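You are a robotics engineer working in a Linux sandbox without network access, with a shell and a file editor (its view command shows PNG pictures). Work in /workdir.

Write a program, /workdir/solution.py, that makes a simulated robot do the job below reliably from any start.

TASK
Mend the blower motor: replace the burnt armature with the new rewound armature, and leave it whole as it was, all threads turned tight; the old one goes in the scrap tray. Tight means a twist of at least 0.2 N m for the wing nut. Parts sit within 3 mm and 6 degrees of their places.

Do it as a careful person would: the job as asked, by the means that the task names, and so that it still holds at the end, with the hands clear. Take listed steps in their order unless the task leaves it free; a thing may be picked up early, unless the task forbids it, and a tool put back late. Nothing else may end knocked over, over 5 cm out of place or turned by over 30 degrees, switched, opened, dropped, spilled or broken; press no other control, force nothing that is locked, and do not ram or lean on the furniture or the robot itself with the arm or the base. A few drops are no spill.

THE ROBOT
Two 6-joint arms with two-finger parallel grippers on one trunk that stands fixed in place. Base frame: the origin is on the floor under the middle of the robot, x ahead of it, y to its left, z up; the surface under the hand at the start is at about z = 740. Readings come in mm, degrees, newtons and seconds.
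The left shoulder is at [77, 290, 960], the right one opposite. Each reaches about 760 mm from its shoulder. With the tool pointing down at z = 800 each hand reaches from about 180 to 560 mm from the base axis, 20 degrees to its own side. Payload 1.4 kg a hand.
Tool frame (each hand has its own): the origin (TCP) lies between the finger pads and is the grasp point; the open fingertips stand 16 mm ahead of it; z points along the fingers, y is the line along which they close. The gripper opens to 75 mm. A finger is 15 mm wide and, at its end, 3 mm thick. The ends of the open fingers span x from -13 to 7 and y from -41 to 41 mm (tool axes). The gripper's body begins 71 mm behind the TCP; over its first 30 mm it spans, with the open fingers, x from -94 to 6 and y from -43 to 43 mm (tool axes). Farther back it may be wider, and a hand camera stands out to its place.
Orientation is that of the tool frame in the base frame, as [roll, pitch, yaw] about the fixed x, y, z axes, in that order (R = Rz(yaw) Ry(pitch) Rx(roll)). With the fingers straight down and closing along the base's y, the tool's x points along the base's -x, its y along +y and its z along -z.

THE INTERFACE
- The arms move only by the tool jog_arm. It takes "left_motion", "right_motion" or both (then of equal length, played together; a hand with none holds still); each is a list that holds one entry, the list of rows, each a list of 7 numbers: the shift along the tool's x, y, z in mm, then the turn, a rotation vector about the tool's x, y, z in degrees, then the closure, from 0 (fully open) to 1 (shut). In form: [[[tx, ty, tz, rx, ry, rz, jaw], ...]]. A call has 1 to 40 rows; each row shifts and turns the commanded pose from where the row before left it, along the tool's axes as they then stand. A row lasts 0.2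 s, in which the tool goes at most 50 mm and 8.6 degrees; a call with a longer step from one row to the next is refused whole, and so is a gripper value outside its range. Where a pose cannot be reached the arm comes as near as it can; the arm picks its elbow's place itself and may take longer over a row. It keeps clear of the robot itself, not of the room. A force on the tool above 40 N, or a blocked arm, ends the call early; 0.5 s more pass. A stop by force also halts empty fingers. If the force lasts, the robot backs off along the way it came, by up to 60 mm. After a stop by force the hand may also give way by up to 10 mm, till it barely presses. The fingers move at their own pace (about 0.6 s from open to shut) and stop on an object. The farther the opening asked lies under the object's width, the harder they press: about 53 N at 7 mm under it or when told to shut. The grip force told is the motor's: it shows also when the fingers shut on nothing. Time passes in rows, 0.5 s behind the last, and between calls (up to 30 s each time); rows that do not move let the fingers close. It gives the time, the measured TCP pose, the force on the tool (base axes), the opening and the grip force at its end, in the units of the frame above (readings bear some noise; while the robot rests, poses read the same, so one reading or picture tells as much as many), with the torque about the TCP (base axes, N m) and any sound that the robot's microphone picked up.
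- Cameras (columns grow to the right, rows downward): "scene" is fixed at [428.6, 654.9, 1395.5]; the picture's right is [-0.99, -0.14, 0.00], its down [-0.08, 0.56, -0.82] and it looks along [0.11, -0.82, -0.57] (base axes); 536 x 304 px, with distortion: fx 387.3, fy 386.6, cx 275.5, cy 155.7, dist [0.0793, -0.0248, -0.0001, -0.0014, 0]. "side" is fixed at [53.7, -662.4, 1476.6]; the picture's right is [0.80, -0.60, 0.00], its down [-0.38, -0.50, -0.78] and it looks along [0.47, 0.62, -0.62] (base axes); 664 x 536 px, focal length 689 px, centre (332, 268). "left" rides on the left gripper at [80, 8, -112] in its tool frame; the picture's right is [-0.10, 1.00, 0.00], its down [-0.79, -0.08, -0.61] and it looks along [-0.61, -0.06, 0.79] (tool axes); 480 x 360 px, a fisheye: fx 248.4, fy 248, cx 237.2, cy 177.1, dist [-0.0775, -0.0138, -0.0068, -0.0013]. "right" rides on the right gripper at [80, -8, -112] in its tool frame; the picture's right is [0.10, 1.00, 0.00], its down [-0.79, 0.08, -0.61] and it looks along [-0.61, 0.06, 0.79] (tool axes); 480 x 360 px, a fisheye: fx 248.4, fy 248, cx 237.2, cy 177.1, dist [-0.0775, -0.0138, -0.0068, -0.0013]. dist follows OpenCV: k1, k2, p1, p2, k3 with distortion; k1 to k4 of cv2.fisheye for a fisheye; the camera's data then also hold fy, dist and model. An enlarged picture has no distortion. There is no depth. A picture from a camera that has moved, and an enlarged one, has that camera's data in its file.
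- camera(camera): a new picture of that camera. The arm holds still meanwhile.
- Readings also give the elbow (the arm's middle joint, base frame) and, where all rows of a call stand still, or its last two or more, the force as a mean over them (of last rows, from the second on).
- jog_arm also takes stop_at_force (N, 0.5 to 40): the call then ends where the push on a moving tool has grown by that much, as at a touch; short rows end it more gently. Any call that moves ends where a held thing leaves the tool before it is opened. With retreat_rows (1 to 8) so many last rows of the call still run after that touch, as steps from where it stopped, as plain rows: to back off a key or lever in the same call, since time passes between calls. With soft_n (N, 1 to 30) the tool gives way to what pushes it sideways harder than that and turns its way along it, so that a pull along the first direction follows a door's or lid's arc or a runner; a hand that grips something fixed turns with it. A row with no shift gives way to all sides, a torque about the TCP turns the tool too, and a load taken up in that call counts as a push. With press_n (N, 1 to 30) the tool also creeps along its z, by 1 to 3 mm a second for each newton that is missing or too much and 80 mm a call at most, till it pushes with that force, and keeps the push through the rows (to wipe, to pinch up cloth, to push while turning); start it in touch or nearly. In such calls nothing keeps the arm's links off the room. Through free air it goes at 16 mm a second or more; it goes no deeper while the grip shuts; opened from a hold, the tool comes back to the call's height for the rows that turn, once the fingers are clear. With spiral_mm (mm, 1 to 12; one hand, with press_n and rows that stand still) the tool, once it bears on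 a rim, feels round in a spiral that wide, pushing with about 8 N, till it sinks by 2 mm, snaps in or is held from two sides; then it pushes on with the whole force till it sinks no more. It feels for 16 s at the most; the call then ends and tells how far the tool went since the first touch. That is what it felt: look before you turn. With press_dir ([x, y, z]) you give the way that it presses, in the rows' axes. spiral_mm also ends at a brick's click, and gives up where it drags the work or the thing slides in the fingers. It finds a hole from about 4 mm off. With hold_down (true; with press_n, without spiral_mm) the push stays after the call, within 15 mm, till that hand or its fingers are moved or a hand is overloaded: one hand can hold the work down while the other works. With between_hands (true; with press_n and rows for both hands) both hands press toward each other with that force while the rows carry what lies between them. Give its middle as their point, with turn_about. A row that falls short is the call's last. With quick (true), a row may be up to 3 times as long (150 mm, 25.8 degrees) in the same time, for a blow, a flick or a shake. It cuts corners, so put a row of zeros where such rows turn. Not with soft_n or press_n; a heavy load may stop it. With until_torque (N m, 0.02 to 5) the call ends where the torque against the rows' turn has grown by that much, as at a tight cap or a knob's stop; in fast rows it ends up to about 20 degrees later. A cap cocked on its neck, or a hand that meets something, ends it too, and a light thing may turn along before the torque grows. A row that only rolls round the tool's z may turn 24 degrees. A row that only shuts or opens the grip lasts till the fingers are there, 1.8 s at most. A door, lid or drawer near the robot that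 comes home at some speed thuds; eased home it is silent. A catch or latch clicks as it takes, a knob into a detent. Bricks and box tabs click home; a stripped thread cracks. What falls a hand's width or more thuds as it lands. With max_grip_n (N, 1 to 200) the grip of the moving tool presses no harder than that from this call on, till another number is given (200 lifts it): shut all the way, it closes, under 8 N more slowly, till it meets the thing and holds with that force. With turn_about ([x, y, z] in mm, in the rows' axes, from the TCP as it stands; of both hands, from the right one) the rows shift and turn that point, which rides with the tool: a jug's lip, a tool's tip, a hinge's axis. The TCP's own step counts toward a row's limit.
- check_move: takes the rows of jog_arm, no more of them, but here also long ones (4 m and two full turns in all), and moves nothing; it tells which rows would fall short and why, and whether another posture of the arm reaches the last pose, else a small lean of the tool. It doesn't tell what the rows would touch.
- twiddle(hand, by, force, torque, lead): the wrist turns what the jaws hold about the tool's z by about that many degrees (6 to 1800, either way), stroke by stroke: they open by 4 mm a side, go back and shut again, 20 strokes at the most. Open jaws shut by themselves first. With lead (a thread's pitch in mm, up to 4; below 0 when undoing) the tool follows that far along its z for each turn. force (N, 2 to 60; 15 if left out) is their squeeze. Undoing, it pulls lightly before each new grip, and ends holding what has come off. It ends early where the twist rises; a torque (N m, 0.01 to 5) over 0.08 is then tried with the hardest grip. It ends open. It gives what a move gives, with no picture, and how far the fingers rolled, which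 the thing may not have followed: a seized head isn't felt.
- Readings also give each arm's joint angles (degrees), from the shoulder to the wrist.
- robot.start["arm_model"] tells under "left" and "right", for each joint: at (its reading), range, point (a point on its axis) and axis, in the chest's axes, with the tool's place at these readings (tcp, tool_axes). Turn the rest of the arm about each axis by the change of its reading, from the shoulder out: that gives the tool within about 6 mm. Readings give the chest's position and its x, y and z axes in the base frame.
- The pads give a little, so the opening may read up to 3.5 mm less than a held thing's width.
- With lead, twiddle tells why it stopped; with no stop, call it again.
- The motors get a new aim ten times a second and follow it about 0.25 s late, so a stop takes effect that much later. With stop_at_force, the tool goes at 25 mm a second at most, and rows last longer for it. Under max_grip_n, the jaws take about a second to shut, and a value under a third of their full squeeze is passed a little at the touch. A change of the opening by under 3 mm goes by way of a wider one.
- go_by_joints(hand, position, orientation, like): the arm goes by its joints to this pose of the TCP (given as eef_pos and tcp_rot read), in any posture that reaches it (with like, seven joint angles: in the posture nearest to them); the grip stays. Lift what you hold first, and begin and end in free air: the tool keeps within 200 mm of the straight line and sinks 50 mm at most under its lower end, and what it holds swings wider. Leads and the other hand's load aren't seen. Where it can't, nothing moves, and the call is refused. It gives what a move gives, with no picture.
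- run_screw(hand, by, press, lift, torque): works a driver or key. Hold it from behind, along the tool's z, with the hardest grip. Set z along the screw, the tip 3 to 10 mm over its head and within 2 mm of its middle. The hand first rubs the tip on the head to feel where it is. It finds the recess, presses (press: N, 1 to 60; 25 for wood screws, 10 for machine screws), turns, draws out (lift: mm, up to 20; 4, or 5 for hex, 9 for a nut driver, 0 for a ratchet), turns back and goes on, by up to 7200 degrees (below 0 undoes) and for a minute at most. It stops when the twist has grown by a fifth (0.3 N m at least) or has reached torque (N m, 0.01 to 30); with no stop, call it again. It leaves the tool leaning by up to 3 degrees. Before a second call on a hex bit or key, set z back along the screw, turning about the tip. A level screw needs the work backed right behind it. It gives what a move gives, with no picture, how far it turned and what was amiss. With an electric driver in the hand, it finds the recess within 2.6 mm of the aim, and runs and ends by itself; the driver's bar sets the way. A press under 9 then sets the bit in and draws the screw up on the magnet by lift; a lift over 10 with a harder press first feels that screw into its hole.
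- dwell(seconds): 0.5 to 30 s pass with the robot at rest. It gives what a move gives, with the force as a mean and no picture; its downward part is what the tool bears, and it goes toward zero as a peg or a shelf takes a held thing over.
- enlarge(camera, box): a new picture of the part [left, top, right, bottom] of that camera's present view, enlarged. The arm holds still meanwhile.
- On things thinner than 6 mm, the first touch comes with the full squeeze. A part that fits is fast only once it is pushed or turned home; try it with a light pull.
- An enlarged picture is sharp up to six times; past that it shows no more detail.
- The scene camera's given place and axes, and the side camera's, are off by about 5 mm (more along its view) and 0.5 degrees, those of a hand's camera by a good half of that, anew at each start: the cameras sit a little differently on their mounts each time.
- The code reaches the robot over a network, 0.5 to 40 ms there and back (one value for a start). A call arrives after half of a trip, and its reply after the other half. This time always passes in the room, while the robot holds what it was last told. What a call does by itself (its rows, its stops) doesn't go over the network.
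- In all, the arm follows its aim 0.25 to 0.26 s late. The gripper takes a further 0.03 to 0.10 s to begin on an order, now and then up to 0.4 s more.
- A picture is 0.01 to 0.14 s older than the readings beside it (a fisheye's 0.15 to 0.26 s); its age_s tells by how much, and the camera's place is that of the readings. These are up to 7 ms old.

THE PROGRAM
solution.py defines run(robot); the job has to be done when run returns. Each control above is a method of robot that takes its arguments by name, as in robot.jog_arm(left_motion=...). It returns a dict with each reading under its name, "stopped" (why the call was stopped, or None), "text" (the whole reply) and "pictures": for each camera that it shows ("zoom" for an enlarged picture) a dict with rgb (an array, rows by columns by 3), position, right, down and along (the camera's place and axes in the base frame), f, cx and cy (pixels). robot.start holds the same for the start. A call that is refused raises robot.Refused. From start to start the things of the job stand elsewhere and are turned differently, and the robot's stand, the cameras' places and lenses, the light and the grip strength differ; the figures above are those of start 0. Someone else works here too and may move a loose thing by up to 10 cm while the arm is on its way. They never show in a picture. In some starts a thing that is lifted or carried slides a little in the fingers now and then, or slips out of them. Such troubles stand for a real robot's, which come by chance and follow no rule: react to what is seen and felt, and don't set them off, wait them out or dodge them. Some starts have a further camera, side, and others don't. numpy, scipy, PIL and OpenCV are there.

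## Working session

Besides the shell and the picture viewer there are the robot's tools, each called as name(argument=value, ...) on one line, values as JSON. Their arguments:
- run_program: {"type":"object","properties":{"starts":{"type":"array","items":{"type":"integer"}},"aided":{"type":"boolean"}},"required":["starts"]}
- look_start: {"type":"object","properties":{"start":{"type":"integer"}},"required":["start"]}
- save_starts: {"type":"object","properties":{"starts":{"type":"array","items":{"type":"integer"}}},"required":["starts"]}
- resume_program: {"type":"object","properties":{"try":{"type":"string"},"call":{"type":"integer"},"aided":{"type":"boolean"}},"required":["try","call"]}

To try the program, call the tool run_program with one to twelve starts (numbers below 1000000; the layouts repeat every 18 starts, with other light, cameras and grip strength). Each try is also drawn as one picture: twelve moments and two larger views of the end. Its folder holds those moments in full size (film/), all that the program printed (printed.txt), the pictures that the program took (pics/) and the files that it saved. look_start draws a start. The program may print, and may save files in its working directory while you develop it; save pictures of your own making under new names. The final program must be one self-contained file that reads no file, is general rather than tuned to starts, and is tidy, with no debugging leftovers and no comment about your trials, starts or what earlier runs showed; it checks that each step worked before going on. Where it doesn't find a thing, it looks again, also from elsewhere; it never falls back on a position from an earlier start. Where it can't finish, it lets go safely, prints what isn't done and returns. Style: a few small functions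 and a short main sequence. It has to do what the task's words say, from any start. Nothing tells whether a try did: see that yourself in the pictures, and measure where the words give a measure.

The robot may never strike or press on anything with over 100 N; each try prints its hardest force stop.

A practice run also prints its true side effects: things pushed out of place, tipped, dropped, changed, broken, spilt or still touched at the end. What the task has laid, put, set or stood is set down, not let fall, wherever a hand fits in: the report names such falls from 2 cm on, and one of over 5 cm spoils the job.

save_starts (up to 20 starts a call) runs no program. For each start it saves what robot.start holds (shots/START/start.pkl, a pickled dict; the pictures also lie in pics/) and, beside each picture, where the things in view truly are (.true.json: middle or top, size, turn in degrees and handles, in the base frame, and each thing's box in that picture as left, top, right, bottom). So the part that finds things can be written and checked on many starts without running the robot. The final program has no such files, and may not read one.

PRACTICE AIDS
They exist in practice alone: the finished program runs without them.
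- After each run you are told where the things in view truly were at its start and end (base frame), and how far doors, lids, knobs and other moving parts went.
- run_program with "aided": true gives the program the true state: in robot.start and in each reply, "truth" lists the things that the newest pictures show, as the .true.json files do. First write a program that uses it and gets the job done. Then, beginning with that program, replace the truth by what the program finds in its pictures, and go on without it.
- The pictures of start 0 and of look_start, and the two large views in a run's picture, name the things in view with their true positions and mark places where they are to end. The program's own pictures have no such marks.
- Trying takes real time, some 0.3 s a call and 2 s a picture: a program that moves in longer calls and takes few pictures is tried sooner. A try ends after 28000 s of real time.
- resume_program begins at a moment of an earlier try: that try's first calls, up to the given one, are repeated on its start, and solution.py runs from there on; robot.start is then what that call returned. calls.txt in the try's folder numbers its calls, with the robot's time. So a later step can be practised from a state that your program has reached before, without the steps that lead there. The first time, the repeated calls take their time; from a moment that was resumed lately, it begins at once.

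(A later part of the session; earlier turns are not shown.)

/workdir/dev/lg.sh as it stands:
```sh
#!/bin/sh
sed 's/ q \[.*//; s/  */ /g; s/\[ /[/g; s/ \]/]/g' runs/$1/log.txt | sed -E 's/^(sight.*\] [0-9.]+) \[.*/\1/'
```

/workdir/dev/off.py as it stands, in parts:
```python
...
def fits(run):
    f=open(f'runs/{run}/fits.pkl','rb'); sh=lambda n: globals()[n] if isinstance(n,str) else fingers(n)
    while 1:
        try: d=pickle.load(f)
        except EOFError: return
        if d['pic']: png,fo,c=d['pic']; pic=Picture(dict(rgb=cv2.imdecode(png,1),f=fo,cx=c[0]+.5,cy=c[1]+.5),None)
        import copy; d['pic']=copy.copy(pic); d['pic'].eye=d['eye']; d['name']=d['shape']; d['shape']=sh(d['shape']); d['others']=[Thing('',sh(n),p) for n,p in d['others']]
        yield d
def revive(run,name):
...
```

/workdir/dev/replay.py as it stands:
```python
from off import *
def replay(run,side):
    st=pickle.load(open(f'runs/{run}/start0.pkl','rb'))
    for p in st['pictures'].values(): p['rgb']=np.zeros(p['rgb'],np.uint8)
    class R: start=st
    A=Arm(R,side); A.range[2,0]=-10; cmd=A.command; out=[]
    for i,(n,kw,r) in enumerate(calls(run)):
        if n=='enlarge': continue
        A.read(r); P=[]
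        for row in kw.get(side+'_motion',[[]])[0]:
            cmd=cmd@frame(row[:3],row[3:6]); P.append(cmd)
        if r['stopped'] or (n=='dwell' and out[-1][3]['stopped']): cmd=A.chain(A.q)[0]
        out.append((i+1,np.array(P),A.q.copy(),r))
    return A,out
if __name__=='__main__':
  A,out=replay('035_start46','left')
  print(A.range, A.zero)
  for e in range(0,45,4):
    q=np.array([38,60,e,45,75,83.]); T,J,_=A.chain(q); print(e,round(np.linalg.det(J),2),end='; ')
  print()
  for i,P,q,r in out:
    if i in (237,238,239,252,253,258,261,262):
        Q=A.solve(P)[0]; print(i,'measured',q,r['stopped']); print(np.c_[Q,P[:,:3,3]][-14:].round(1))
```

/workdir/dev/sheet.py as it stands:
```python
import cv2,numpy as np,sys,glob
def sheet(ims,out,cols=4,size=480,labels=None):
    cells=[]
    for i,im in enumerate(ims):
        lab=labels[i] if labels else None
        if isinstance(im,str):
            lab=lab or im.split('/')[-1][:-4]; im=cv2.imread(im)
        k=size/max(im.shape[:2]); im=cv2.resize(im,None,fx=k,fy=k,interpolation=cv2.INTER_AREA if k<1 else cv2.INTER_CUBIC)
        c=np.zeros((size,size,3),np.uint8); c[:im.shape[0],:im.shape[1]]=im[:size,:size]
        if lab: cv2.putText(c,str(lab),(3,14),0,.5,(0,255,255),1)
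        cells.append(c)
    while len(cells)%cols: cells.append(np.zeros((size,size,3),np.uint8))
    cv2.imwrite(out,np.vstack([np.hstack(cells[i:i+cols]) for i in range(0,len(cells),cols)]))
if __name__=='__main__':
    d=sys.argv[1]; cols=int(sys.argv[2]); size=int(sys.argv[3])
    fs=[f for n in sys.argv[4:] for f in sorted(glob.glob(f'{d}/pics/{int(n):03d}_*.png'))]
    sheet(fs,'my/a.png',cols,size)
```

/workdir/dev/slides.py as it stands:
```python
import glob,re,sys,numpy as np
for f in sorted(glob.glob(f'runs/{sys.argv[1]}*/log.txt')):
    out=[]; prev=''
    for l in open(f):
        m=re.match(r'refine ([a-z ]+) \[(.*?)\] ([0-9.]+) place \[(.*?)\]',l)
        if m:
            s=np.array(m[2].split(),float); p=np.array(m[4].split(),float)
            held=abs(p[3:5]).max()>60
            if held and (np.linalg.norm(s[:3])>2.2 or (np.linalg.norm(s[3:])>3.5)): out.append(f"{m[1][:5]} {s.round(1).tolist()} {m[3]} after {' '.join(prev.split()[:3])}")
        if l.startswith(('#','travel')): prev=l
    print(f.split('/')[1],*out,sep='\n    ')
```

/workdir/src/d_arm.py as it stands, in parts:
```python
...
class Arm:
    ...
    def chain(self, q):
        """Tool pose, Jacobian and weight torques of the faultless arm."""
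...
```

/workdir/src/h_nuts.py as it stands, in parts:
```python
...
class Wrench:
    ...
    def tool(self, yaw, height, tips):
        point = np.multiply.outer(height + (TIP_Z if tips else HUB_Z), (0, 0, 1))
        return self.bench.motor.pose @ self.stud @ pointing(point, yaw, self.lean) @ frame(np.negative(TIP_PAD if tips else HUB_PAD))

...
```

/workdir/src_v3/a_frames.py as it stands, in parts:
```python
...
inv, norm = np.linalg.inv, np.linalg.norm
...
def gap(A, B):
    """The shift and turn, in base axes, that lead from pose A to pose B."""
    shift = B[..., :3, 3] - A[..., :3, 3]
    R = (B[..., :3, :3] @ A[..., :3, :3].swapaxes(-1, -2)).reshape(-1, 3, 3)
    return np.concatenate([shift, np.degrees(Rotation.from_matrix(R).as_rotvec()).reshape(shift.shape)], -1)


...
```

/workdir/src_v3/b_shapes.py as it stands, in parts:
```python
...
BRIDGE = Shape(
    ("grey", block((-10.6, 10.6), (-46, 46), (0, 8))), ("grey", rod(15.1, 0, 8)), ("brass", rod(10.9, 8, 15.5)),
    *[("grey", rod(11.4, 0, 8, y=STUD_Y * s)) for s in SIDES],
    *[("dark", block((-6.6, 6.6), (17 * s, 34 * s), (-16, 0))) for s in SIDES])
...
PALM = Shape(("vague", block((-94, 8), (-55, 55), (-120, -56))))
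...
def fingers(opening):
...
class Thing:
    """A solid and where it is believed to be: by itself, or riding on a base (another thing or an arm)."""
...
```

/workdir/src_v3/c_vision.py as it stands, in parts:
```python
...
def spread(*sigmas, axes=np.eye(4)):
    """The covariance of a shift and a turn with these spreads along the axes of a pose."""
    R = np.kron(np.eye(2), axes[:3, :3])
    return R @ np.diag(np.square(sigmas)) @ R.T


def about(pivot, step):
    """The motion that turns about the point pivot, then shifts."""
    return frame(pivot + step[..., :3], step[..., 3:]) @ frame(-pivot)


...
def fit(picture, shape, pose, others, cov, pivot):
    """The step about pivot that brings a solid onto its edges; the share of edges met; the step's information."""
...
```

View /workdir/runs/038_start55/film.png

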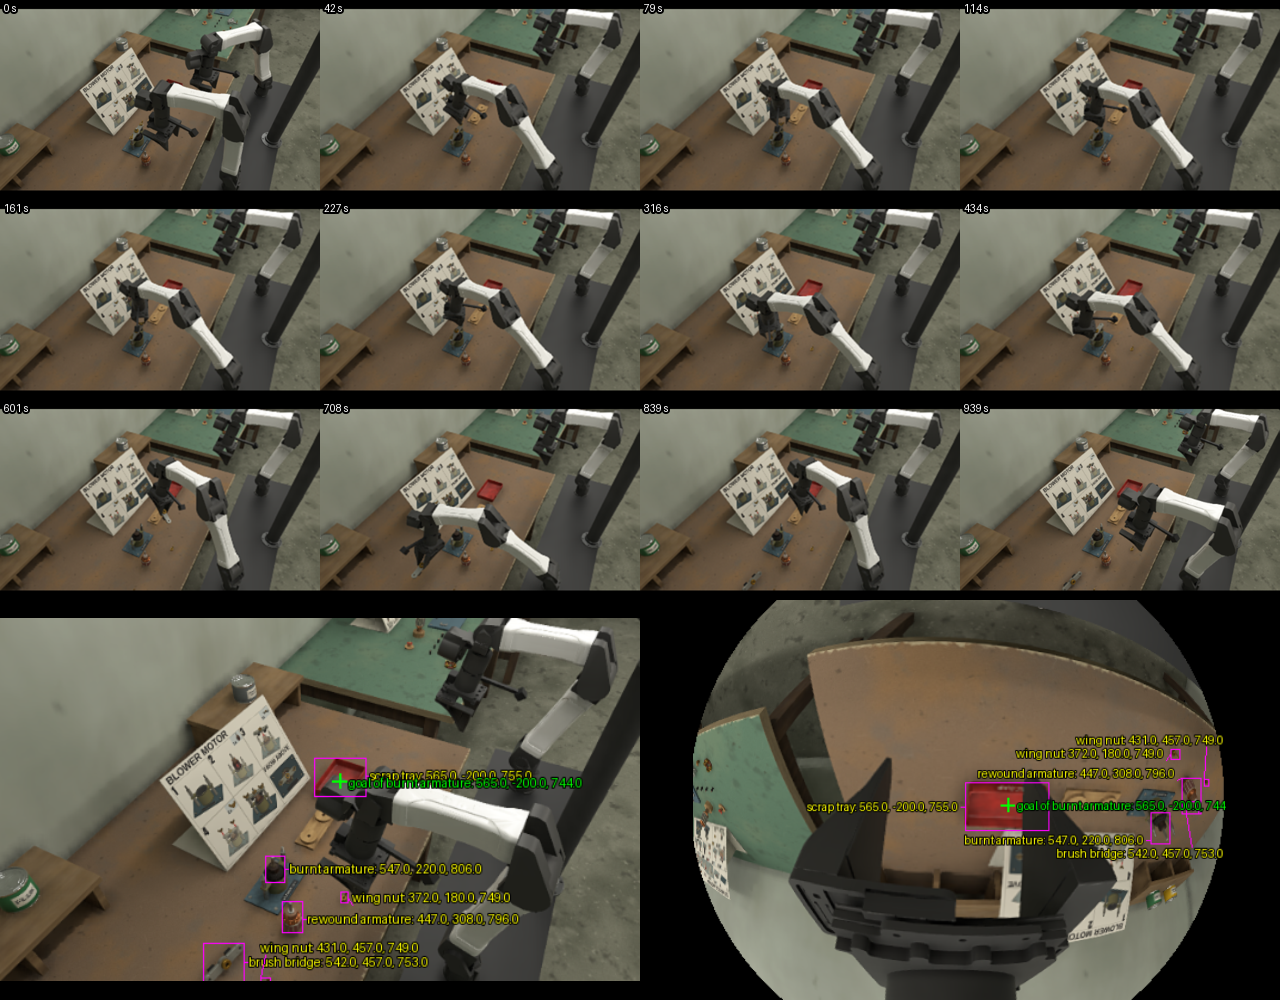

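```bash
cd /workdir; sh dev/lg.sh 038_start55 | grep -v "!!.*stops so far: [0-9]*'\]$" | sed -n '/trouble468/,$p' | grep -v "^sight" | cut -c1-260 | head -30; python3 dev/slides.py 038; grep -h "refine brush" runs/038_start55/log.txt | cut -c1-200
```

```text
DUMP trouble468.pkl 468
travel left [380. 90. 990.] level 917 spare 2.1 [22.12 25.]
lower brush bridge tool z [-0.01 0.35 -0.94] y [1. -0. -0.01] axis [0. 0. 1.]
travel left [541.81 497.55 787.75] level 917 spare 2.0 [25. 20.]
 !! 480 jog_arm ['heard: thud', 'stopped in row 20 (left hand): the held thing left the tool; the commanded pose is now the measured one']
#481 828s STOPPED stopped in row 20 (left hand): the held thing left the tool; the commanded pose is now the measured one at [544.59 496.81 913.88] F [0.1, 0.0, 0.5] M [-0.04, -0.01, 0.02] o 0.0 39.3
TROUBLE 481 the brush bridge slipped out
DUMP trouble481.pkl 481
travel left [380. 90. 990.] level 914 spare 5.0 [25. 25.]
refine brush bridge [-2.09 -0.28 -15.76 -1.27 -0.77 -1.22] 0.18 place [0. 0. 94. 0. 0. 0.]
hunches brush bridge [[376, 196], [524, 492]] [0.16 0.22]
 turns [0 0 0 0 0 0 0 0 0 0 0 0] in view False 40
 turns [0.11 0.1 0.11 0.09 0.09 0.09 0.07 0.08 0.09 0.11 0.1 0.11] in view True -1
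travel left [270. 300. 1020.] level 990 spare 5.0 [25. 25.]
travel right [380. -90. 990.] level 990 spare 5.0 [25. 25.]
mount right [0.23 1.46 3.17 0.01 0.09 0.11] 0.64654934
refine brush bridge [-3.53 0.67 -16.62 3.2 1.49 -1.74] 0.15 place [0. 0. 94. 0. 0. 0.]
hunches brush bridge [[376, 192], [524, 488]] [0.16 0.23]
 turns [0 0 0 0 0 0 0 0 0 0 0 0] in view False 40
 turns [0.1 0.14 0.1 0.09 0.06 0.06 0.07 0.06 0.08 0.08 0.12 0.13] in view True 0
travel right [270. -300. 1020.] level 996 spare 5.0 [25. 25.]
travel left [380. 280. 990.] level 990 spare 5.0 [25. 25.]
refine brush bridge [0.23 -3.5 -7.97 0.13 -3.62 3.84] 0.21 place [0. 0. 94. 0. 0. 0.]
hunches brush bridge [[376, 200], [420, 476], [528, 488]] [0.18 0.15 0.23]
 turns [0.54 0.55 0.36 0.19 0.16 0.16 0.16 0.15 0.2 0.38 0.4 0.55] in view True 40
 turns [0.12 0.12 0.12 0.11 0.1 0.08 0.08 0.09 0.1 0.05 0.12 0.12] in view True -1
 turns [0.13 0.11 0.13 0.08 0.07 0.12 0.11 0.06 0.1 0.11 0.14 0.12] in view True 0
travel left [270. 300. 1020.] level 990 spare 5.0 [25. 25.]
travel right [380. -280. 990.] level 990 spare 5.0 [25. 25.]
refine brush bridge [0.19 -0.2 2.56 0.31 -1.61 0.72] 0 place [0. 0. 94. 0. 0. 0.]
038_start48
    brush [0.0, -0.8, -3.8, 0.8, -0.2, 0.0] 0.92 after travel left [480.1
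    brush [0.0, -0.1, -3.2, 0.1, 1.4, 0.1] 0.93 after travel left [489.34
    wing  [-0.2, 3.1, 0.1, 0.0, -0.7, 1.5] 0.8 after #465 898s lifted
038_start51
    burnt [-2.3, -0.3, -0.2, 0.5, -1.3, 0.7] 0.69 after #282 530s lifted
    new a [2.2, -0.7, -2.1, 0.3, 0.6, -0.5] 0.69 after #328 601s lifted
038_start54
038_start55
    brush [1.1, 0.8, -2.9, 0.6, 0.2, -0.1] 0.94 after #332 559s lifted
038_start57
    burnt [-2.4, -0.8, 0.2, 1.1, -1.1, 0.6] 0.67 after #445 677s lifted
    new a [5.2, 2.4, -2.3, 1.1, 1.9, 1.1] 0.51 after #495 753s lifted
    new a [-3.8, 1.6, 2.1, -0.8, -1.0, 3.3] 0.84 after travel left [436.62
038_start64
    wing  [-0.1, -2.2, 0.8, 1.1, -0.5, -0.5] 0.92 after #104 206s pull
    burnt [-2.5, -0.6, 0.3, -0.3, -0.6, -0.1] 0.71 after #257 503s lifted
    burnt [3.4, -0.6, -3.6, 8.9, -9.5, 10.2] 0.72 after travel left [
    wing  [0.4, 0.8, 0.5, 4.8, -0.4, -0.4] 0.88 after #380 710s lifted
refine brush bridge [-0.68 -0.2  -0.24  0.45 -0.73  0.13] 0.97 place [-0.69 -0.16 90.76  0.41 -0.75  0.13]
refine brush bridge [-0.06  0.05  0.2  -1.03  0.16 -0.13] 0.93 place [-0.75 -0.11 90.96 -0.61 -0.53  0.  ]
refine brush bridge [ 1.12  0.83 -2.87  0.64  0.19 -0.07] 0.94 place [  -3.55    0.05   11.22 -116.05  116.31  -21.62]
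refine brush bridge [ -2.09  -0.28 -15.76  -1.27  -0.77  -1.22] 0.18 place [ 0.  0. 94.  0.  0.  0.]
refine brush bridge [ -3.53   0.67 -16.62   3.2    1.49  -1.74] 0.15 place [ 0.  0. 94.  0.  0.  0.]
refine brush bridge [ 0.23 -3.5  -7.97  0.13 -3.62  3.84] 0.21 place [ 0.  0. 94.  0.  0.  0.]
refine brush bridge [ 0.19 -0.2   2.56  0.31 -1.61  0.72] 0 place [ 0.  0. 94.  0.  0.  0.]
refine brush bridge [ 0.79 -2.63  5.56 -2.3   2.85  1.26] 0.56 place [ 0.66 -2.68 99.55 -2.18  2.94  1.26]
```

```bash
cd /workdir; sh dev/lg.sh 038_start57 | grep -v "!!.*stops so far: [0-9]*'\]$" | grep -B12 -A8 TROUBLE | cut -c1-200 | head -90; for s in 48 64; do sh dev/lg.sh 038_start$s | grep -B5 -A1 TROUBLE | cut -c1-300; done
```

```text
sight rest [0.36 -0.27 -0.36 0.07 0.12 0.03] 0.79
sight wing nut [0.04 0.61 -0.09 0.03 -0.09 -0.08] 0.84
sight wing nut [-0.19 0.13 -0.18 -0.09 0.01 -0.1] 0.93
lower brush bridge tool z [0.35 -0.01 -0.94] y [0. 1. -0.01] axis [0. -0. 1.]
travel left [296.89 148.3 784.93] level 906 spare 2.0 [25. 20.]
sight motor [1.02 -0.03 -0.93 -0.09 0.01 0.18] 0.88
refine brush bridge [-0.76 0.05 0.48 -0.09 -0.01 -0.17] 0.87 place [3.21 0.11 7.83 -116.55 -116.64 21.48]
 aim [-4.94 1.3 20.8 0.51 0.55 -0.51]
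 !! 237 jog_arm ["left hand out of reach, approached as far as the arm can: row 4 (row 4: the arm would meet the robot's body; short by 3.0 mm and 0.0 degrees)"]
#237 466s down at [292.88 149.79 784.41] [-4.84 1.57 19.97 0.47 0.45 -0.5] F [-0.7, -0.2, 0.6] M [0.01, 0.0, -0.01] o 28.3 54.2
#238 468s opened at [286.92 150.56 807.94] F [-0.2, 0.7, -1.4] M [-0.01, -0.02, 0.0] o 48.3 0.1
sight brush bridge [-13.72 12.73 0.33 -0.1 0.18 11.28] 0.37
TROUBLE 241 the brush bridge is not where it was
DUMP trouble241.pkl 241
travel left [380. 90. 990.] level 901 spare 5.0 [25. 25.]
sight motor [-0.24 1.1 0.63 0.03 -0.15 0.25] 0.9
sight rest [0.5 -0.23 -0.48 0.04 0.13 0.05] 0.79
sight new armature [-0.59 1.73 -1.42 -0.06 0.01 -0.48] 0.7
sight wing nut [0.22 0.7 -0.09 0.06 -0.05 -0.2] 0.86
sight wing nut [-0.11 0.2 -0.04 -0.02 0.01 -0.09] 0.89
refine brush bridge [-5.12 0.7 -20.4 2.7 2.42 0.09] 0.35 place [0. 0. 94. 0. 0. 0.]
--
 turns [0.1 0.08 0.1 0.09 0.08 0.06 0.08 0.09 0.08 0.12 0.12 0.12] in view True -1
sight brush bridge [-76.29 -29.4 -0.53 -0.05 -0.48 -19.11] 0.14
 turns [0.3 0.25 0.27 0.14 0.1 0.11 0.05 0.13 0.18 0.21 0.16 0.29] in view False 0
travel left [270. 300. 1020.] level 1020 spare 5.0 [25. 25.]
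 !! 333 jog_arm ['left hand out of reach, approached as far as the arm can: row 1 (row 1: joint 4 at its end (1 is at the shoulder); short by 40.0 mm and 3.0 degrees)']
travel right [440. -180. 990.] level 990 spare 5.0 [25. 25.]
sight motor [0.61 -1.89 -1.01 -0.05 0.31 -0.35] 0.81
sight scrap tray [-1.47 1.56 -1.16 0.17 -0.23 -0.08] 0.78
sight rest [0.05 0.55 -0.18 -0.06 0.06 -0.03] 0.77
sight new armature [-0.13 0.47 -0.37 0.08 0.07 0.05] 0.74
refine brush bridge [0.19 -0.2 2.56 0.31 -1.61 0.72] 0 place [0. 0. 94. 0. 0. 0.]
hunches brush bridge [] []
TROUBLE 343 cannot find the brush bridge
DUMP trouble343.pkl 343
 !! 344 jog_arm ['left hand out of reach, approached as far as the arm can: row 1 (row 1: joint 4 at its end (1 is at the shoulder); short by 40.0 mm and 0.0 degrees)']
travel left [270. 300. 1020.] level 1020 spare 5.0 [25. 25.]
travel right [380. -90. 990.] level 990 spare 5.0 [25. 25.]
 sway [-0.01 0.01 -0.11 0.18 -0.02 -0.]
sight motor [-0.89 -0.75 1.32 -0.13 -0. -0.02] 0.89
sight scrap tray [-0.58 0.23 -0.62 0.07 -0.12 0.] 0.75
sight rest [0.13 0.19 0.27 0.04 0.06 0.04] 0.77
--
sight motor [0.36 0.13 0.03 -0.02 0.02 -0.02] 0.91
refine new armature [-0.72 0.28 0.2 -0.4 -0.49 0.67] 0.79 place [44.24 -0.55 90.73 -6.64 -150.14 1.42]
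 aim [-0.48 0.07 37.73 -0.58 -0.74 0.82]
#506 774s hover at [440.56 179.37 889.45] [-0.48 0.07 37.73 -0.58 -0.74 0.82] F [1.3, -0.5, -3.5] M [-0.03, 0.04, -0.01] o 7.4 54.3
#507 778s down at [442.22 179.35 849.69] [1.17 0.05 -2.03 -0.15 -0.55 -0.01] F [-0.1, 0.5, 0.5] M [0.02, 0.17, 0.0] o 7.4 54.0
#508 780s opened at [442.02 179.74 849.59] F [-0.1, -0.3, -0.1] M [-0.01, -0.04, 0.04] o 36.5 0.1
sight motor [-0.69 -1.2 -0.8 0.14 0.22 -0.19] 0.89
refine new armature [0.31 -0.13 -0.18 0.01 0.2 0.59] 0.75 place [0.31 -0.13 9.82 0.01 0.2 0.59]
DUMP step5.pkl 511
plan brush bridge ('left', 20, 'lean', 20)
travel left [251.41 158.77 806.96] level 891 spare 2.0 [21.84 18.71]
sight brush bridge [0.65 -10.69 -0.09 -0.47 -0.11 -0.07] 0.04
TROUBLE 516 the brush bridge is not where it was
DUMP trouble516.pkl 516
travel left [380. 90. 990.] level 891 spare 20.0 [40. 40.]
sight motor [0.15 1.75 1.23 -0.2 0.12 0.05] 0.88
sight rest [0.31 -0.21 -0.12 -0.05 0.11 -0.02] 0.8
sight wing nut [-0.01 0.25 0.06 0.01 -0.03 -0.06] 0.83
sight wing nut [-0.1 0.12 -0.02 -0.02 0.03 -0.03] 0.93
refine brush bridge [-3.72 2.55 -12.94 1.15 -1.18 -1.77] 0.26 place [0. 0. 94. 0. 0. 0.]
hunches brush bridge [[316, 248], [336, 124], [336, 328]] [0.14 0.18 0.13]
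lower burnt armature tool z [0.5 -0.74 -0.46] y [0.05 0.55 -0.83] axis [-0.35 0.79 0.5]
travel left [513.2 -137.3 827.48] level 982 spare 0.1 [14.64 19.84]
 !! 243 jog_arm ['stops so far: 1', 'stopped in row 37 (left hand): the arm was blocked; the commanded pose is now the measured one']
 !! 244 dwell ['stops so far: 1']
#244 489s STOPPED stopped in row 37 (left hand): the arm was blocked; the commanded pose is now the measured one at [506.63 -125.1 936.11] F [0.8, -0.8, -3.4] M [0.16, 0.07, 0.0] o 7.6 53.0
TROUBLE 244 the left arm stopped in row 37 (left hand): the arm was blocked; the commanded pose is now the measured one
DUMP trouble244.pkl 244
lower burnt armature tool z [0.41 -0.46 -0.79] y [-0.54 0.58 -0.61] axis [0.29 0.81 0.5]
travel left [496.92 -167.01 828.34] level 979 spare 1.0 [15.72 19.9]
 !! 261 jog_arm ['stops so far: 1', 'stopped in row 36 (left hand): the arm was blocked; the commanded pose is now the measured one']
 !! 262 dwell ['stops so far: 1']
#262 516s STOPPED stopped in row 36 (left hand): the arm was blocked; the commanded pose is now the measured one at [490.49 -152.44 962.57] F [-2.1, 2.4, -3.9] M [0.14, -0.06, 0.02] o 7.4 60.4
TROUBLE 262 the left arm stopped in row 36 (left hand): the arm was blocked; the commanded pose is now the measured one
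DUMP trouble262.pkl 262
```

```bash
cd /workdir; export PYTHONPATH=$PYTHONPATH:dev; cat > /tmp/a.py <<'E'
from replay import *
for run in sorted(os.path.basename(p) for p in glob.glob('runs/03[258]_*')):
    if not os.path.exists(f'runs/{run}/start0.pkl'): continue
    best=[]
    for side in ('left','right'):
        A,out=replay(run,side)
        for i,P,q,r in out:
            if r['stopped'] or 'out of reach' in r['text']:
                if len(P): best.append((99,i,side[0],len(P),'STOP',q.round().astype(int).tolist()))
                break
            if len(P):
                g=gap(A.chain(q)[0],P[-1]); best.append((norm(g[:3]).round(1),i,side[0],norm(g[3:]).round(1),q.round().astype(int).tolist()))
    print(run,*[' '.join(map(str,b)) for b in sorted(best,reverse=True)[:3]],sep=' | ')
E
python3 /tmp/a.py
```

```text
032_start11 | 33.4 215 l 5.4 [27, 54, 29, 63, 107, 30] | 33.2 213 l 4.7 [27, 55, 53, 42, 107, 30] | 32.0 196 l 4.8 [35, 66, 48, 36, 63, 62]
032_start2 | 36.0 321 r 5.9 [46, 40, 58, 40, 109, 23] | 27.4 323 r 5.1 [46, 40, 55, 42, 109, 23] | 24.7 373 l 3.8 [30, 42, 67, 51, 103, 27]
032_start5 | 57.4 200 l 9.8 [44, 66, 67, -11, 87, 81] | 57.3 199 l 9.6 [43, 53, 50, 19, 86, 81] | 51.1 202 l 8.8 [44, 70, 66, -17, 85, 81]
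032_start7 | 43.7 246 r 6.5 [44, 53, 55, 32, 92, 4] | 43.6 247 r 6.7 [44, 53, 55, 32, 92, 4] | 42.7 245 r 6.4 [44, 53, 55, 32, 92, 3]
032_start8 | 39.1 220 l 5.7 [22, 53, 62, 27, 107, 19] | 38.3 201 l 6.2 [34, 62, 57, 24, 71, 77] | 37.2 222 l 5.8 [22, 58, 27, 58, 107, 19]
032_start9 | 43.2 311 r 6.4 [45, 53, 55, 33, 100, 16] | 41.0 309 r 6.3 [45, 55, 45, 43, 100, 15] | 41.0 278 r 6.9 [45, 48, 30, 54, 100, 18]
035_start39 | 41.0 241 r 6.3 [51, 56, 31, 50, 95, 6] | 36.3 238 r 5.7 [51, 58, 39, 45, 95, 6] | 23.9 283 l 3.5 [20, 53, 55, 53, 95, 18]
035_start40 | 40.3 381 l 6.2 [34, 54, 35, 50, 112, 26] | 39.7 377 l 5.6 [34, 57, 53, 32, 112, 26] | 33.4 382 l 5.7 [33, 24, 82, 37, 110, 24]
035_start42 | 36.3 241 r 5.9 [53, 60, 39, 36, 117, 29] | 36.0 244 r 6.6 [53, 56, 26, 45, 117, 30] | 26.9 288 l 4.4 [33, 50, 61, 47, 109, 33]
035_start46 | 108.2 238 l 15.4 [38, 64, 30, 46, 75, 84] | 99 239 l 14 STOP [38, 66, 32, 50, 78, 83] | 30.1 237 l 5.8 [13, 9, 101, 25, 98, 9]
035_start49 | 45.2 284 l 7.4 [35, 66, 67, -8, 61, 62] | 43.0 283 l 7.4 [35, 53, 48, 23, 61, 61] | 34.5 287 l 6.4 [35, 69, 64, -12, 59, 62]
035_start52 | 37.8 227 l 6.7 [36, 53, 75, 17, 74, 84] | 37.3 226 l 6.7 [36, 46, 54, 45, 74, 84] | 25.6 230 l 5.9 [36, 55, 77, 11, 73, 83]
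038_start48 | 99 243 l 37 STOP [40, 44, 74, 6, 76, 65] | 21.8 82 l 2.1 [14, 44, 69, 65, 98, 82] | 20.4 168 l 1.3 [1, 39, 78, 61, 97, 91]
038_start51 | 43.7 282 r 6.9 [54, 50, 59, 28, 110, 17] | 43.2 284 r 6.6 [54, 50, 59, 27, 109, 17] | 42.5 283 r 6.5 [54, 50, 60, 28, 110, 17]
038_start54 | 47.1 440 l 7.3 [20, 51, 73, 10, 103, 11] | 46.1 441 l 7.3 [20, 51, 73, 10, 103, 11] | 45.6 442 l 7.4 [20, 51, 73, 10, 103, 11]
038_start55 | 99 480 l 21 STOP [-8, 56, 44, 76, 111, -99] | 18.8 286 l 1.4 [4, 51, 56, 63, 101, 47] | 11.7 311 l 0.7 [-23, 41, 102, 25, 84, -23]
038_start57 | 99 237 l 12 STOP [34, 14, 139, 11, 99, 35] | 22.8 98 l 1.8 [20, 38, 79, 63, 94, 88] | 18.6 184 l 1.3 [8, 32, 89, 59, 94, 85]
038_start64 | 99 261 l 36 STOP [42, 54, 40, 41, 89, 85] | 33.7 260 l 6.3 [16, 2, 114, 10, 105, 12] | 31.7 257 l 6.1 [16, 5, 124, -4, 105, 12]
```

```bash
cd /workdir; export PYTHONPATH=$PYTHONPATH:dev; cat > /tmp/b.py <<'E'
from off import *
b=revive('038_start55','trouble348'); arm=b.arms[0]; place=b.bridge.place; last=None
for d in fits('038_start55'):
    if 333<d['call']<481 and d['name']=='STATOR':
        p=d['pic']; tool=p.eye@inv(arm.mount); hand=[Thing('',fingers(29),tool),Thing('',PALM,tool)]
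        step,score,_=fit(p,BRIDGE,tool@place,hand,4*spread(3,.5,3,1,3,2,axes=tool),tool[:3,3])
        if score>.5:
            new=inv(tool)@about(tool[:3,3],step)@tool@place
            print(d['call'],round(score,2),gap(b.bridge.place,new)); place=new
        else: print(d['call'],round(score,2))
E
python3 /tmp/b.py
```

```text
338 0.97 [-0.81 -0.02  1.31  1.38 -0.82  0.14]
348 0.96 [-0.34 -0.14  1.9   0.76  0.14  0.4 ]
354 0.92 [-1.16  0.01  3.34  1.2   0.27 -0.04]
362 0.95 [-1.52 -0.02  3.83  1.65  0.59  0.13]
372 0.98 [-0.75 -0.07  5.84  0.69 -0.31  0.39]
378 0.94 [-0.4  -0.24  7.08  1.8  -0.65  0.28]
386 0.95 [-0.08 -0.28  6.76  2.01 -1.29  0.38]
396 1.0 [-2.53 -0.13 11.32  1.09 -0.88  0.46]
402 0.92 [-1.23 -0.33  9.63  1.91 -1.79  0.5 ]
410 0.87 [-1.03 -0.38  9.48  2.06 -1.27  0.4 ]
420 0.99 [-2.54 -0.08 11.31  1.1  -0.87  0.51]
426 0.95 [-1.66 -0.2  10.12  1.53 -1.55  0.35]
434 0.95 [-1.52 -0.15  9.76  1.4  -2.42  0.45]
444 0.96 [-2.57 -0.02 11.49  0.66 -0.73  0.3 ]
450 0.95 [-2.36 -0.08 10.87  0.71 -4.1   0.04]
458 0.8 [ 0.15 -0.03 10.59  0.45 -3.57  0.14]
468 0.83 [-1.96 -0.31 17.74  0.9  -0.13  0.14]
473 0.79 [-3.3  -0.62 20.84  1.59  0.03 -1.1 ]
```

```bash
cd /workdir; ls; wc -l src/*.py; cat build.sh; cat dev/x16.py; cat src/a_frames.py src/d_arm.py
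```

```text
__pycache__
build.sh
dev
my
pics
runs
shots
solution.py
src
src_v1
src_v2
src_v3
start0
   66 src/a_frames.py
  147 src/b_shapes.py
  102 src/c_vision.py
  189 src/d_arm.py
  126 src/e_bench.py
  151 src/f_search.py
  200 src/g_handle.py
  150 src/h_nuts.py
   82 src/i_job.py
 1213 total
#!/bin/sh
cat src/[a-z]_*.py dev/dbg.py "$@" > solution.py && python3 -m py_compile solution.py

def run(robot):
    mend(Bench(Spy(robot)))
from collections import namedtuple
from functools import cache, cached_property

import cv2
import numpy as np
from scipy.ndimage import gaussian_filter, maximum_filter, minimum_filter1d
from scipy.spatial import ConvexHull
from scipy.spatial.transform import Rotation

inv, norm = np.linalg.inv, np.linalg.norm
TABLE = 740.0


class Trouble(Exception):
    """A step did not work."""


# ---------------------------------------------------------------- poses (mm, degrees; all take stacks)

def frame(shift=(0, 0, 0), turn=(0, 0, 0)):
    """The pose with this position and rotation vector."""
    shift, turn = np.broadcast_arrays(np.array(shift, float), np.array(turn, float))
    T = np.zeros(shift.shape[:-1] + (4, 4))
    rotation = Rotation.from_rotvec(np.radians(turn).reshape(-1, 3))
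    T[..., :3, :3] = rotation.as_matrix().reshape(shift.shape + (3,))
    T[..., :3, 3], T[..., 3, 3] = shift, 1
    return T


def from_axes(axes):
    return frame(turn=Rotation.from_matrix(np.transpose(axes)).as_rotvec(degrees=True))


def spin(angle):
    return frame(turn=np.multiply.outer(angle, (0, 0, 1)))


def up(height):
    return frame(np.multiply.outer(height, (0, 0, 1)))


def apply(T, points):
    return points @ T[..., :3, :3].swapaxes(-1, -2) + T[..., None, :3, 3]


def gap(A, B):
    """The shift and turn, in base axes, that lead from pose A to pose B."""
    shift = B[..., :3, 3] - A[..., :3, 3]
    R = (B[..., :3, :3] @ A[..., :3, :3].swapaxes(-1, -2)).reshape(-1, 3, 3)
    return np.concatenate([shift, np.degrees(Rotation.from_matrix(R).as_rotvec()).reshape(shift.shape)], -1)


def moved(T, step):
    """Pose T after a shift and a turn about its own origin, both in base axes."""
    out = frame(turn=step[..., 3:]) @ T
    out[..., :3, 3] = T[..., :3, 3] + step[..., :3]
    return out


def heading(T):
    return np.degrees(np.arctan2(T[..., 1, 0], T[..., 0, 0]))


def pointing(point, yaw, lean):
    """A tool pose with the fingers down, their tips swung towards the direction yaw by lean."""
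    return frame(point) @ spin(yaw) @ frame(turn=np.multiply.outer(180 - np.asarray(lean), (0, 1, 0)))


# ---------------------------------------------------------------- the arms

class Arm:
    """One arm. Joint angles q are those of the readings; true(q) tells where the tool then really is."""
    JOINTS = [0, 1, 3, 4, 5, 6]
    MID = np.array([25, 45, 60, 60, 90, 0.])
    # How far a command has to lead each joint before friction lets it move.
    STICK = np.array([.15, .65, .45, .4, .27, .33])
    STIFFNESS = np.array([1.4, 1.4, 1.4, .175, .175, .175])  # N m per degree
    # Spread of the reading errors: pose in base axes, pose in tool axes, joint offsets, sag per N m.
    DOUBT = np.r_[5, 5, 5, 2, 2, 2, 2, 2, 2, 1, 1, 1, [2] * 6, 0, .2, .2, .5, .5, .5]

    def __init__(self, robot, side):
        self.robot, self.side, self.outward = robot, side, 1 if side == "left" else -1
        start = robot.start
        model = start["arm_model"][side]
        chest = frame(start["chest position"]) @ from_axes(start["chest axes"])
        self.zero, self.range, points, axes = (np.array(model[k])[self.JOINTS] for k in ("at", "range", "point", "axis"))
        self.range[2, 0] = 34  # with a straighter elbow, friction reads as a large force
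        self.points, self.axes = apply(chest, points), axes @ chest[:3, :3].T / norm(axes, axis=1)[:, None]
        self.tool = chest @ frame(model["tcp"]) @ from_axes(model["tool_axes"])
        self.errors, self.load, self.weight = np.zeros(len(self.DOUBT)), None, 0
        self.read(start)
        self.command, self.bias, self.jaw = self.chain(self.q)[0], np.zeros(6), min(self.opening, 75)
        self.lens = lens = start["pictures"][side]
        self.mount = inv(self.pose) @ frame(lens["position"]) @ from_axes([lens[k] for k in ("right", "down", "along")])
        self.looked_from, self.mount_fit, self.steady = self.q, 0, True

    def chain(self, q):
        """Tool pose, Jacobian and weight torques of the faultless arm."""
        turns = frame(turn=(q - self.zero)[..., None] * self.axes)
        turns[..., :3, 3] = self.points - (turns[..., :3, :3] @ self.points[..., None])[..., 0]
        for j in range(1, 6):
            turns[..., j, :, :] = turns[..., j - 1, :, :] @ turns[..., j, :, :]
        T = turns[..., 5, :, :] @ self.tool
        points = (turns[..., :3, :3] @ self.points[..., None])[..., 0] + turns[..., :3, 3]
        axes = (turns[..., :3, :3] @ self.axes[..., None])[..., 0]
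        J = np.concatenate([np.radians(np.cross(axes, T[..., None, :3, 3] - points)), axes], -1).swapaxes(-1, -2)
        masses = ((points[..., 2:3, :], 2), (points[..., 3:4, :], 3), (apply(T, np.array([[-45, 0, -140.]])), 6))
        torque = sum((np.cross(at - points, (0, 0, -.01)) * axes).sum(-1) * (np.arange(6) < n) for at, n in masses)
        return T, J, torque

    def true(self, q, torque=None):
        e = self.errors
        bent = q + e[12:18] + e[18:24] * (self.chain(q)[2] if torque is None else torque)
        return moved(self.chain(bent)[0] @ frame(e[6:9], e[9:12]), e[:6])

    @property
    def pose(self):
        return self.true(self.q)

    @property
    def sensitivity(self):
        """How the true pose changes with the reading errors."""
        T, J, torque = self.chain(self.q)
        return np.hstack([np.eye(6), np.kron(np.eye(2), T[:3, :3]), J, J * torque])

    def solve(self, T):
        """Joint angles that bring the tool truly to T, or near; and how far inside their range they lie (-1: short)."""
        q = np.broadcast_to(self.MID, T.shape[:-2] + (6,))
        weight = np.array([1, 1, 1, 4, 4, 4])
        for _ in range(12):
            _, J, torque = self.chain(q)
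            J, miss = J * weight[:, None], gap(self.true(q, torque), T) * weight
            step = np.linalg.solve(J.swapaxes(-1, -2) @ J + .01 * np.eye(6), J.swapaxes(-1, -2) @ miss[..., None])[..., 0]
            q = np.clip(q + step / np.maximum(1, abs(step).max(-1, keepdims=True) / 30), *(self.range + [1, -1]).T)
        return q, np.where(norm(miss, axis=-1) < 1, abs(q[..., None] - self.range).min((-1, -2)), -1)

    def trace(self, poses):
        path, ease = self.solve(poses)
        if np.min(ease) < 0:
            raise Trouble(f"the {self.side} arm cannot follow a path")
        return path

    def line(self, T, mm=20, degrees=6):
        """Joint angles along the straight line to T, a row apart."""
        start = self.pose
        step = gap(start, T)
        rows = int(max(norm(step[:3]) / mm, norm(step[3:]) / degrees)) + 1
        return self.trace(moved(start, np.outer(np.arange(1, rows + 1) / rows, step)))

    def climb(self, T, level):
        """Joint angles that raise the tool from T to a level: straight up while it can, then from the shoulder."""
        path, ease = self.solve(up(np.arange(0, max(level - T[2, 3], 0) + 1, 10)) @ T)
        for i in np.flatnonzero(np.minimum.accumulate(ease[1:]) < 3):
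            path[i + 1] = path[i] - (0, 1.1, 0, 0, 0, 0)
        return path

    def read(self, reply):
        value = lambda name: reply[f"{self.side}_{name}"]
        self.reply, self.opening, self.twist = reply, value("opening"), value("ft_torque")[2]
        T = frame(value("eef_pos"), Rotation.from_euler("xyz", value("tcp_rot"), degrees=True).as_rotvec(degrees=True))
        q = np.array(value("joint angles"))[self.JOINTS]
        near, J, _ = self.chain(q)
        self.q = q + np.linalg.solve(J.T @ J + np.eye(6), J.T @ gap(near, T))

    def send(self, commands, jaw=None, **options):
        """Play the commanded joint angles, a row each where that is allowed; then set the fingers."""
        rows, self.steady = [], False
        for T in self.chain(np.array(commands))[0]:
            step = gap(self.command, T)
            parts = int(max(norm(step[:3]) / 49, norm(step[3:]) / (25 if options.get("quick") else 8.5))) + 1
            for _ in range(parts):
                before, self.command = self.command, moved(self.command, step / parts)
                rows.append([*gap(np.eye(4), inv(before) @ self.command).tolist(), 1 - self.jaw / 75])
        if jaw is not None:
            self.jaw = jaw
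            rows.append([0] * 6 + [1 - jaw / 75])
        for i in range(0, len(rows), 40):
            self.read(self.robot.jog_arm(**{self.side + "_motion": [rows[i:i + 40]]}, **options))
            stopped = self.reply["stopped"]
            if stopped:
                self.read(self.robot.dwell(seconds=1))
            dropped = self.load if self.opening < 2 else None
            if dropped:
                dropped.put(NOWHERE)
                self.load, self.weight = None, 0
            if stopped:
                self.command = self.chain(self.holding(self.q))[0]
                state(self, "STOPPED " + str(stopped))
            if stopped or dropped:
                raise Trouble(f"the {dropped.name} slipped out" if dropped else f"the {self.side} arm {stopped}")

    def holding(self, q):
        """The command that keeps the soft joints at q, with the weight that they bear."""
        if not self.weight:
            return q + self.bias
        T, J, _ = self.chain(q)
        lever = T[..., :3, :3] @ apply(self.load.place, self.load.shape.middle[None])[0]
        rises = np.degrees(J[..., 2, :]) + np.cross(J[..., 3:, :].swapaxes(-1, -2), lever[..., None, :])[..., 2]
        return q + self.bias + self.weight * rises / 1000 / self.STIFFNESS

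    def follow(self, path, free=True, relax=True, urge=0, **options):
        """Lead the joints along a path, gently at both ends; in free air, learn from where they stop."""
        before = self.q
        if len(path) > 1 and not options.get("quick"):
            rows = max(len(path), abs(path[-1] - before).max() / 3.5)
            share = np.sin(np.linspace(0, np.pi / 2, int(1.5 * rows) + 2)[1:]) ** 2
            path = np.transpose([np.interp(share * len(path), range(len(path) + 1), joint) for joint in np.vstack([before, path]).T])
        steps = np.diff(np.vstack([before, path]), axis=0)
        ways = np.zeros_like(steps)
        for i, step in enumerate(steps):
            ways[i] = np.where(abs(step) > .02, np.sign(step), ways[i - 1] * (i > 0))
        commands = self.holding(path) + ways * (self.STICK + urge)
        self.send([*commands, commands[-1]] + [self.holding(path[-1])] * 2 * relax, **options)
        if free:
            self.bias += np.clip(path[-1] - self.q, -.5, .5) * .5 * (abs(self.q - before) > .15)

    def settle(self, T, within=1.0, tries=6):
        """Bring the tool to T through free air."""
        q, urge = self.trace(T), np.zeros(6)
        lever = norm(self.chain(q)[1][:3], axis=0) + 1
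        for _ in range(tries):
            if norm(gap(self.pose, T) * [1, 1, .5, .5, .5, .5]) < within:
                return
            before, aim = self.q, np.where(abs(q - self.q) * lever > .3 * within, q, self.q)
            self.follow(aim[None], urge=urge)
            urge = (urge + .15) * (abs(self.q - before) < abs(aim - before) / 3)

    def calm(self):
        """Wait until the arm has stopped swaying."""
        for _ in range(8):
            if not self.steady:
                before = self.q
                self.read(self.robot.dwell(seconds=.5))
                self.steady = abs(self.q - before).max() < .08
                self.steady or note("  sway", self.q - before)

    def grip(self, opening):
        self.send([self.holding(self.q)], opening)

    @property
    def hand(self):
        return [Thing("fingers", fingers(round(self.opening)), self.pose), Thing("palm", PALM, self.pose)]

    def look(self, points, margin=10):
        """An enlarged picture of the points from the hand's camera."""
        self.calm()
        eye, lens = self.pose @ self.mount, self.lens
        seen = apply(inv(eye), points)
        radius = norm(seen[:, :2], axis=1)[:, None] + 1e-9
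        angle = np.minimum(np.arctan2(radius, seen[:, 2:]), 1.1)
        pixels = np.clip(seen[:, :2] / radius * angle * (1 + lens["dist"][0] * angle ** 2) * lens["f"], -165, 165)
        half = np.clip(np.ptp(pixels, axis=0).max() / 2 + margin, 35, 165)
        middle = np.clip((pixels.min(0) + pixels.max(0)) / 2, half - 165, 165 - half) + [lens["cx"], lens["cy"]]
        box = np.clip(np.r_[middle - half, middle + half].round(), 0, np.tile(np.shape(lens["rgb"])[1::-1], 2))
        return Picture(self.robot.enlarge(camera=self.side, box=box.astype(int).tolist())["pictures"]["zoom"], eye)
```

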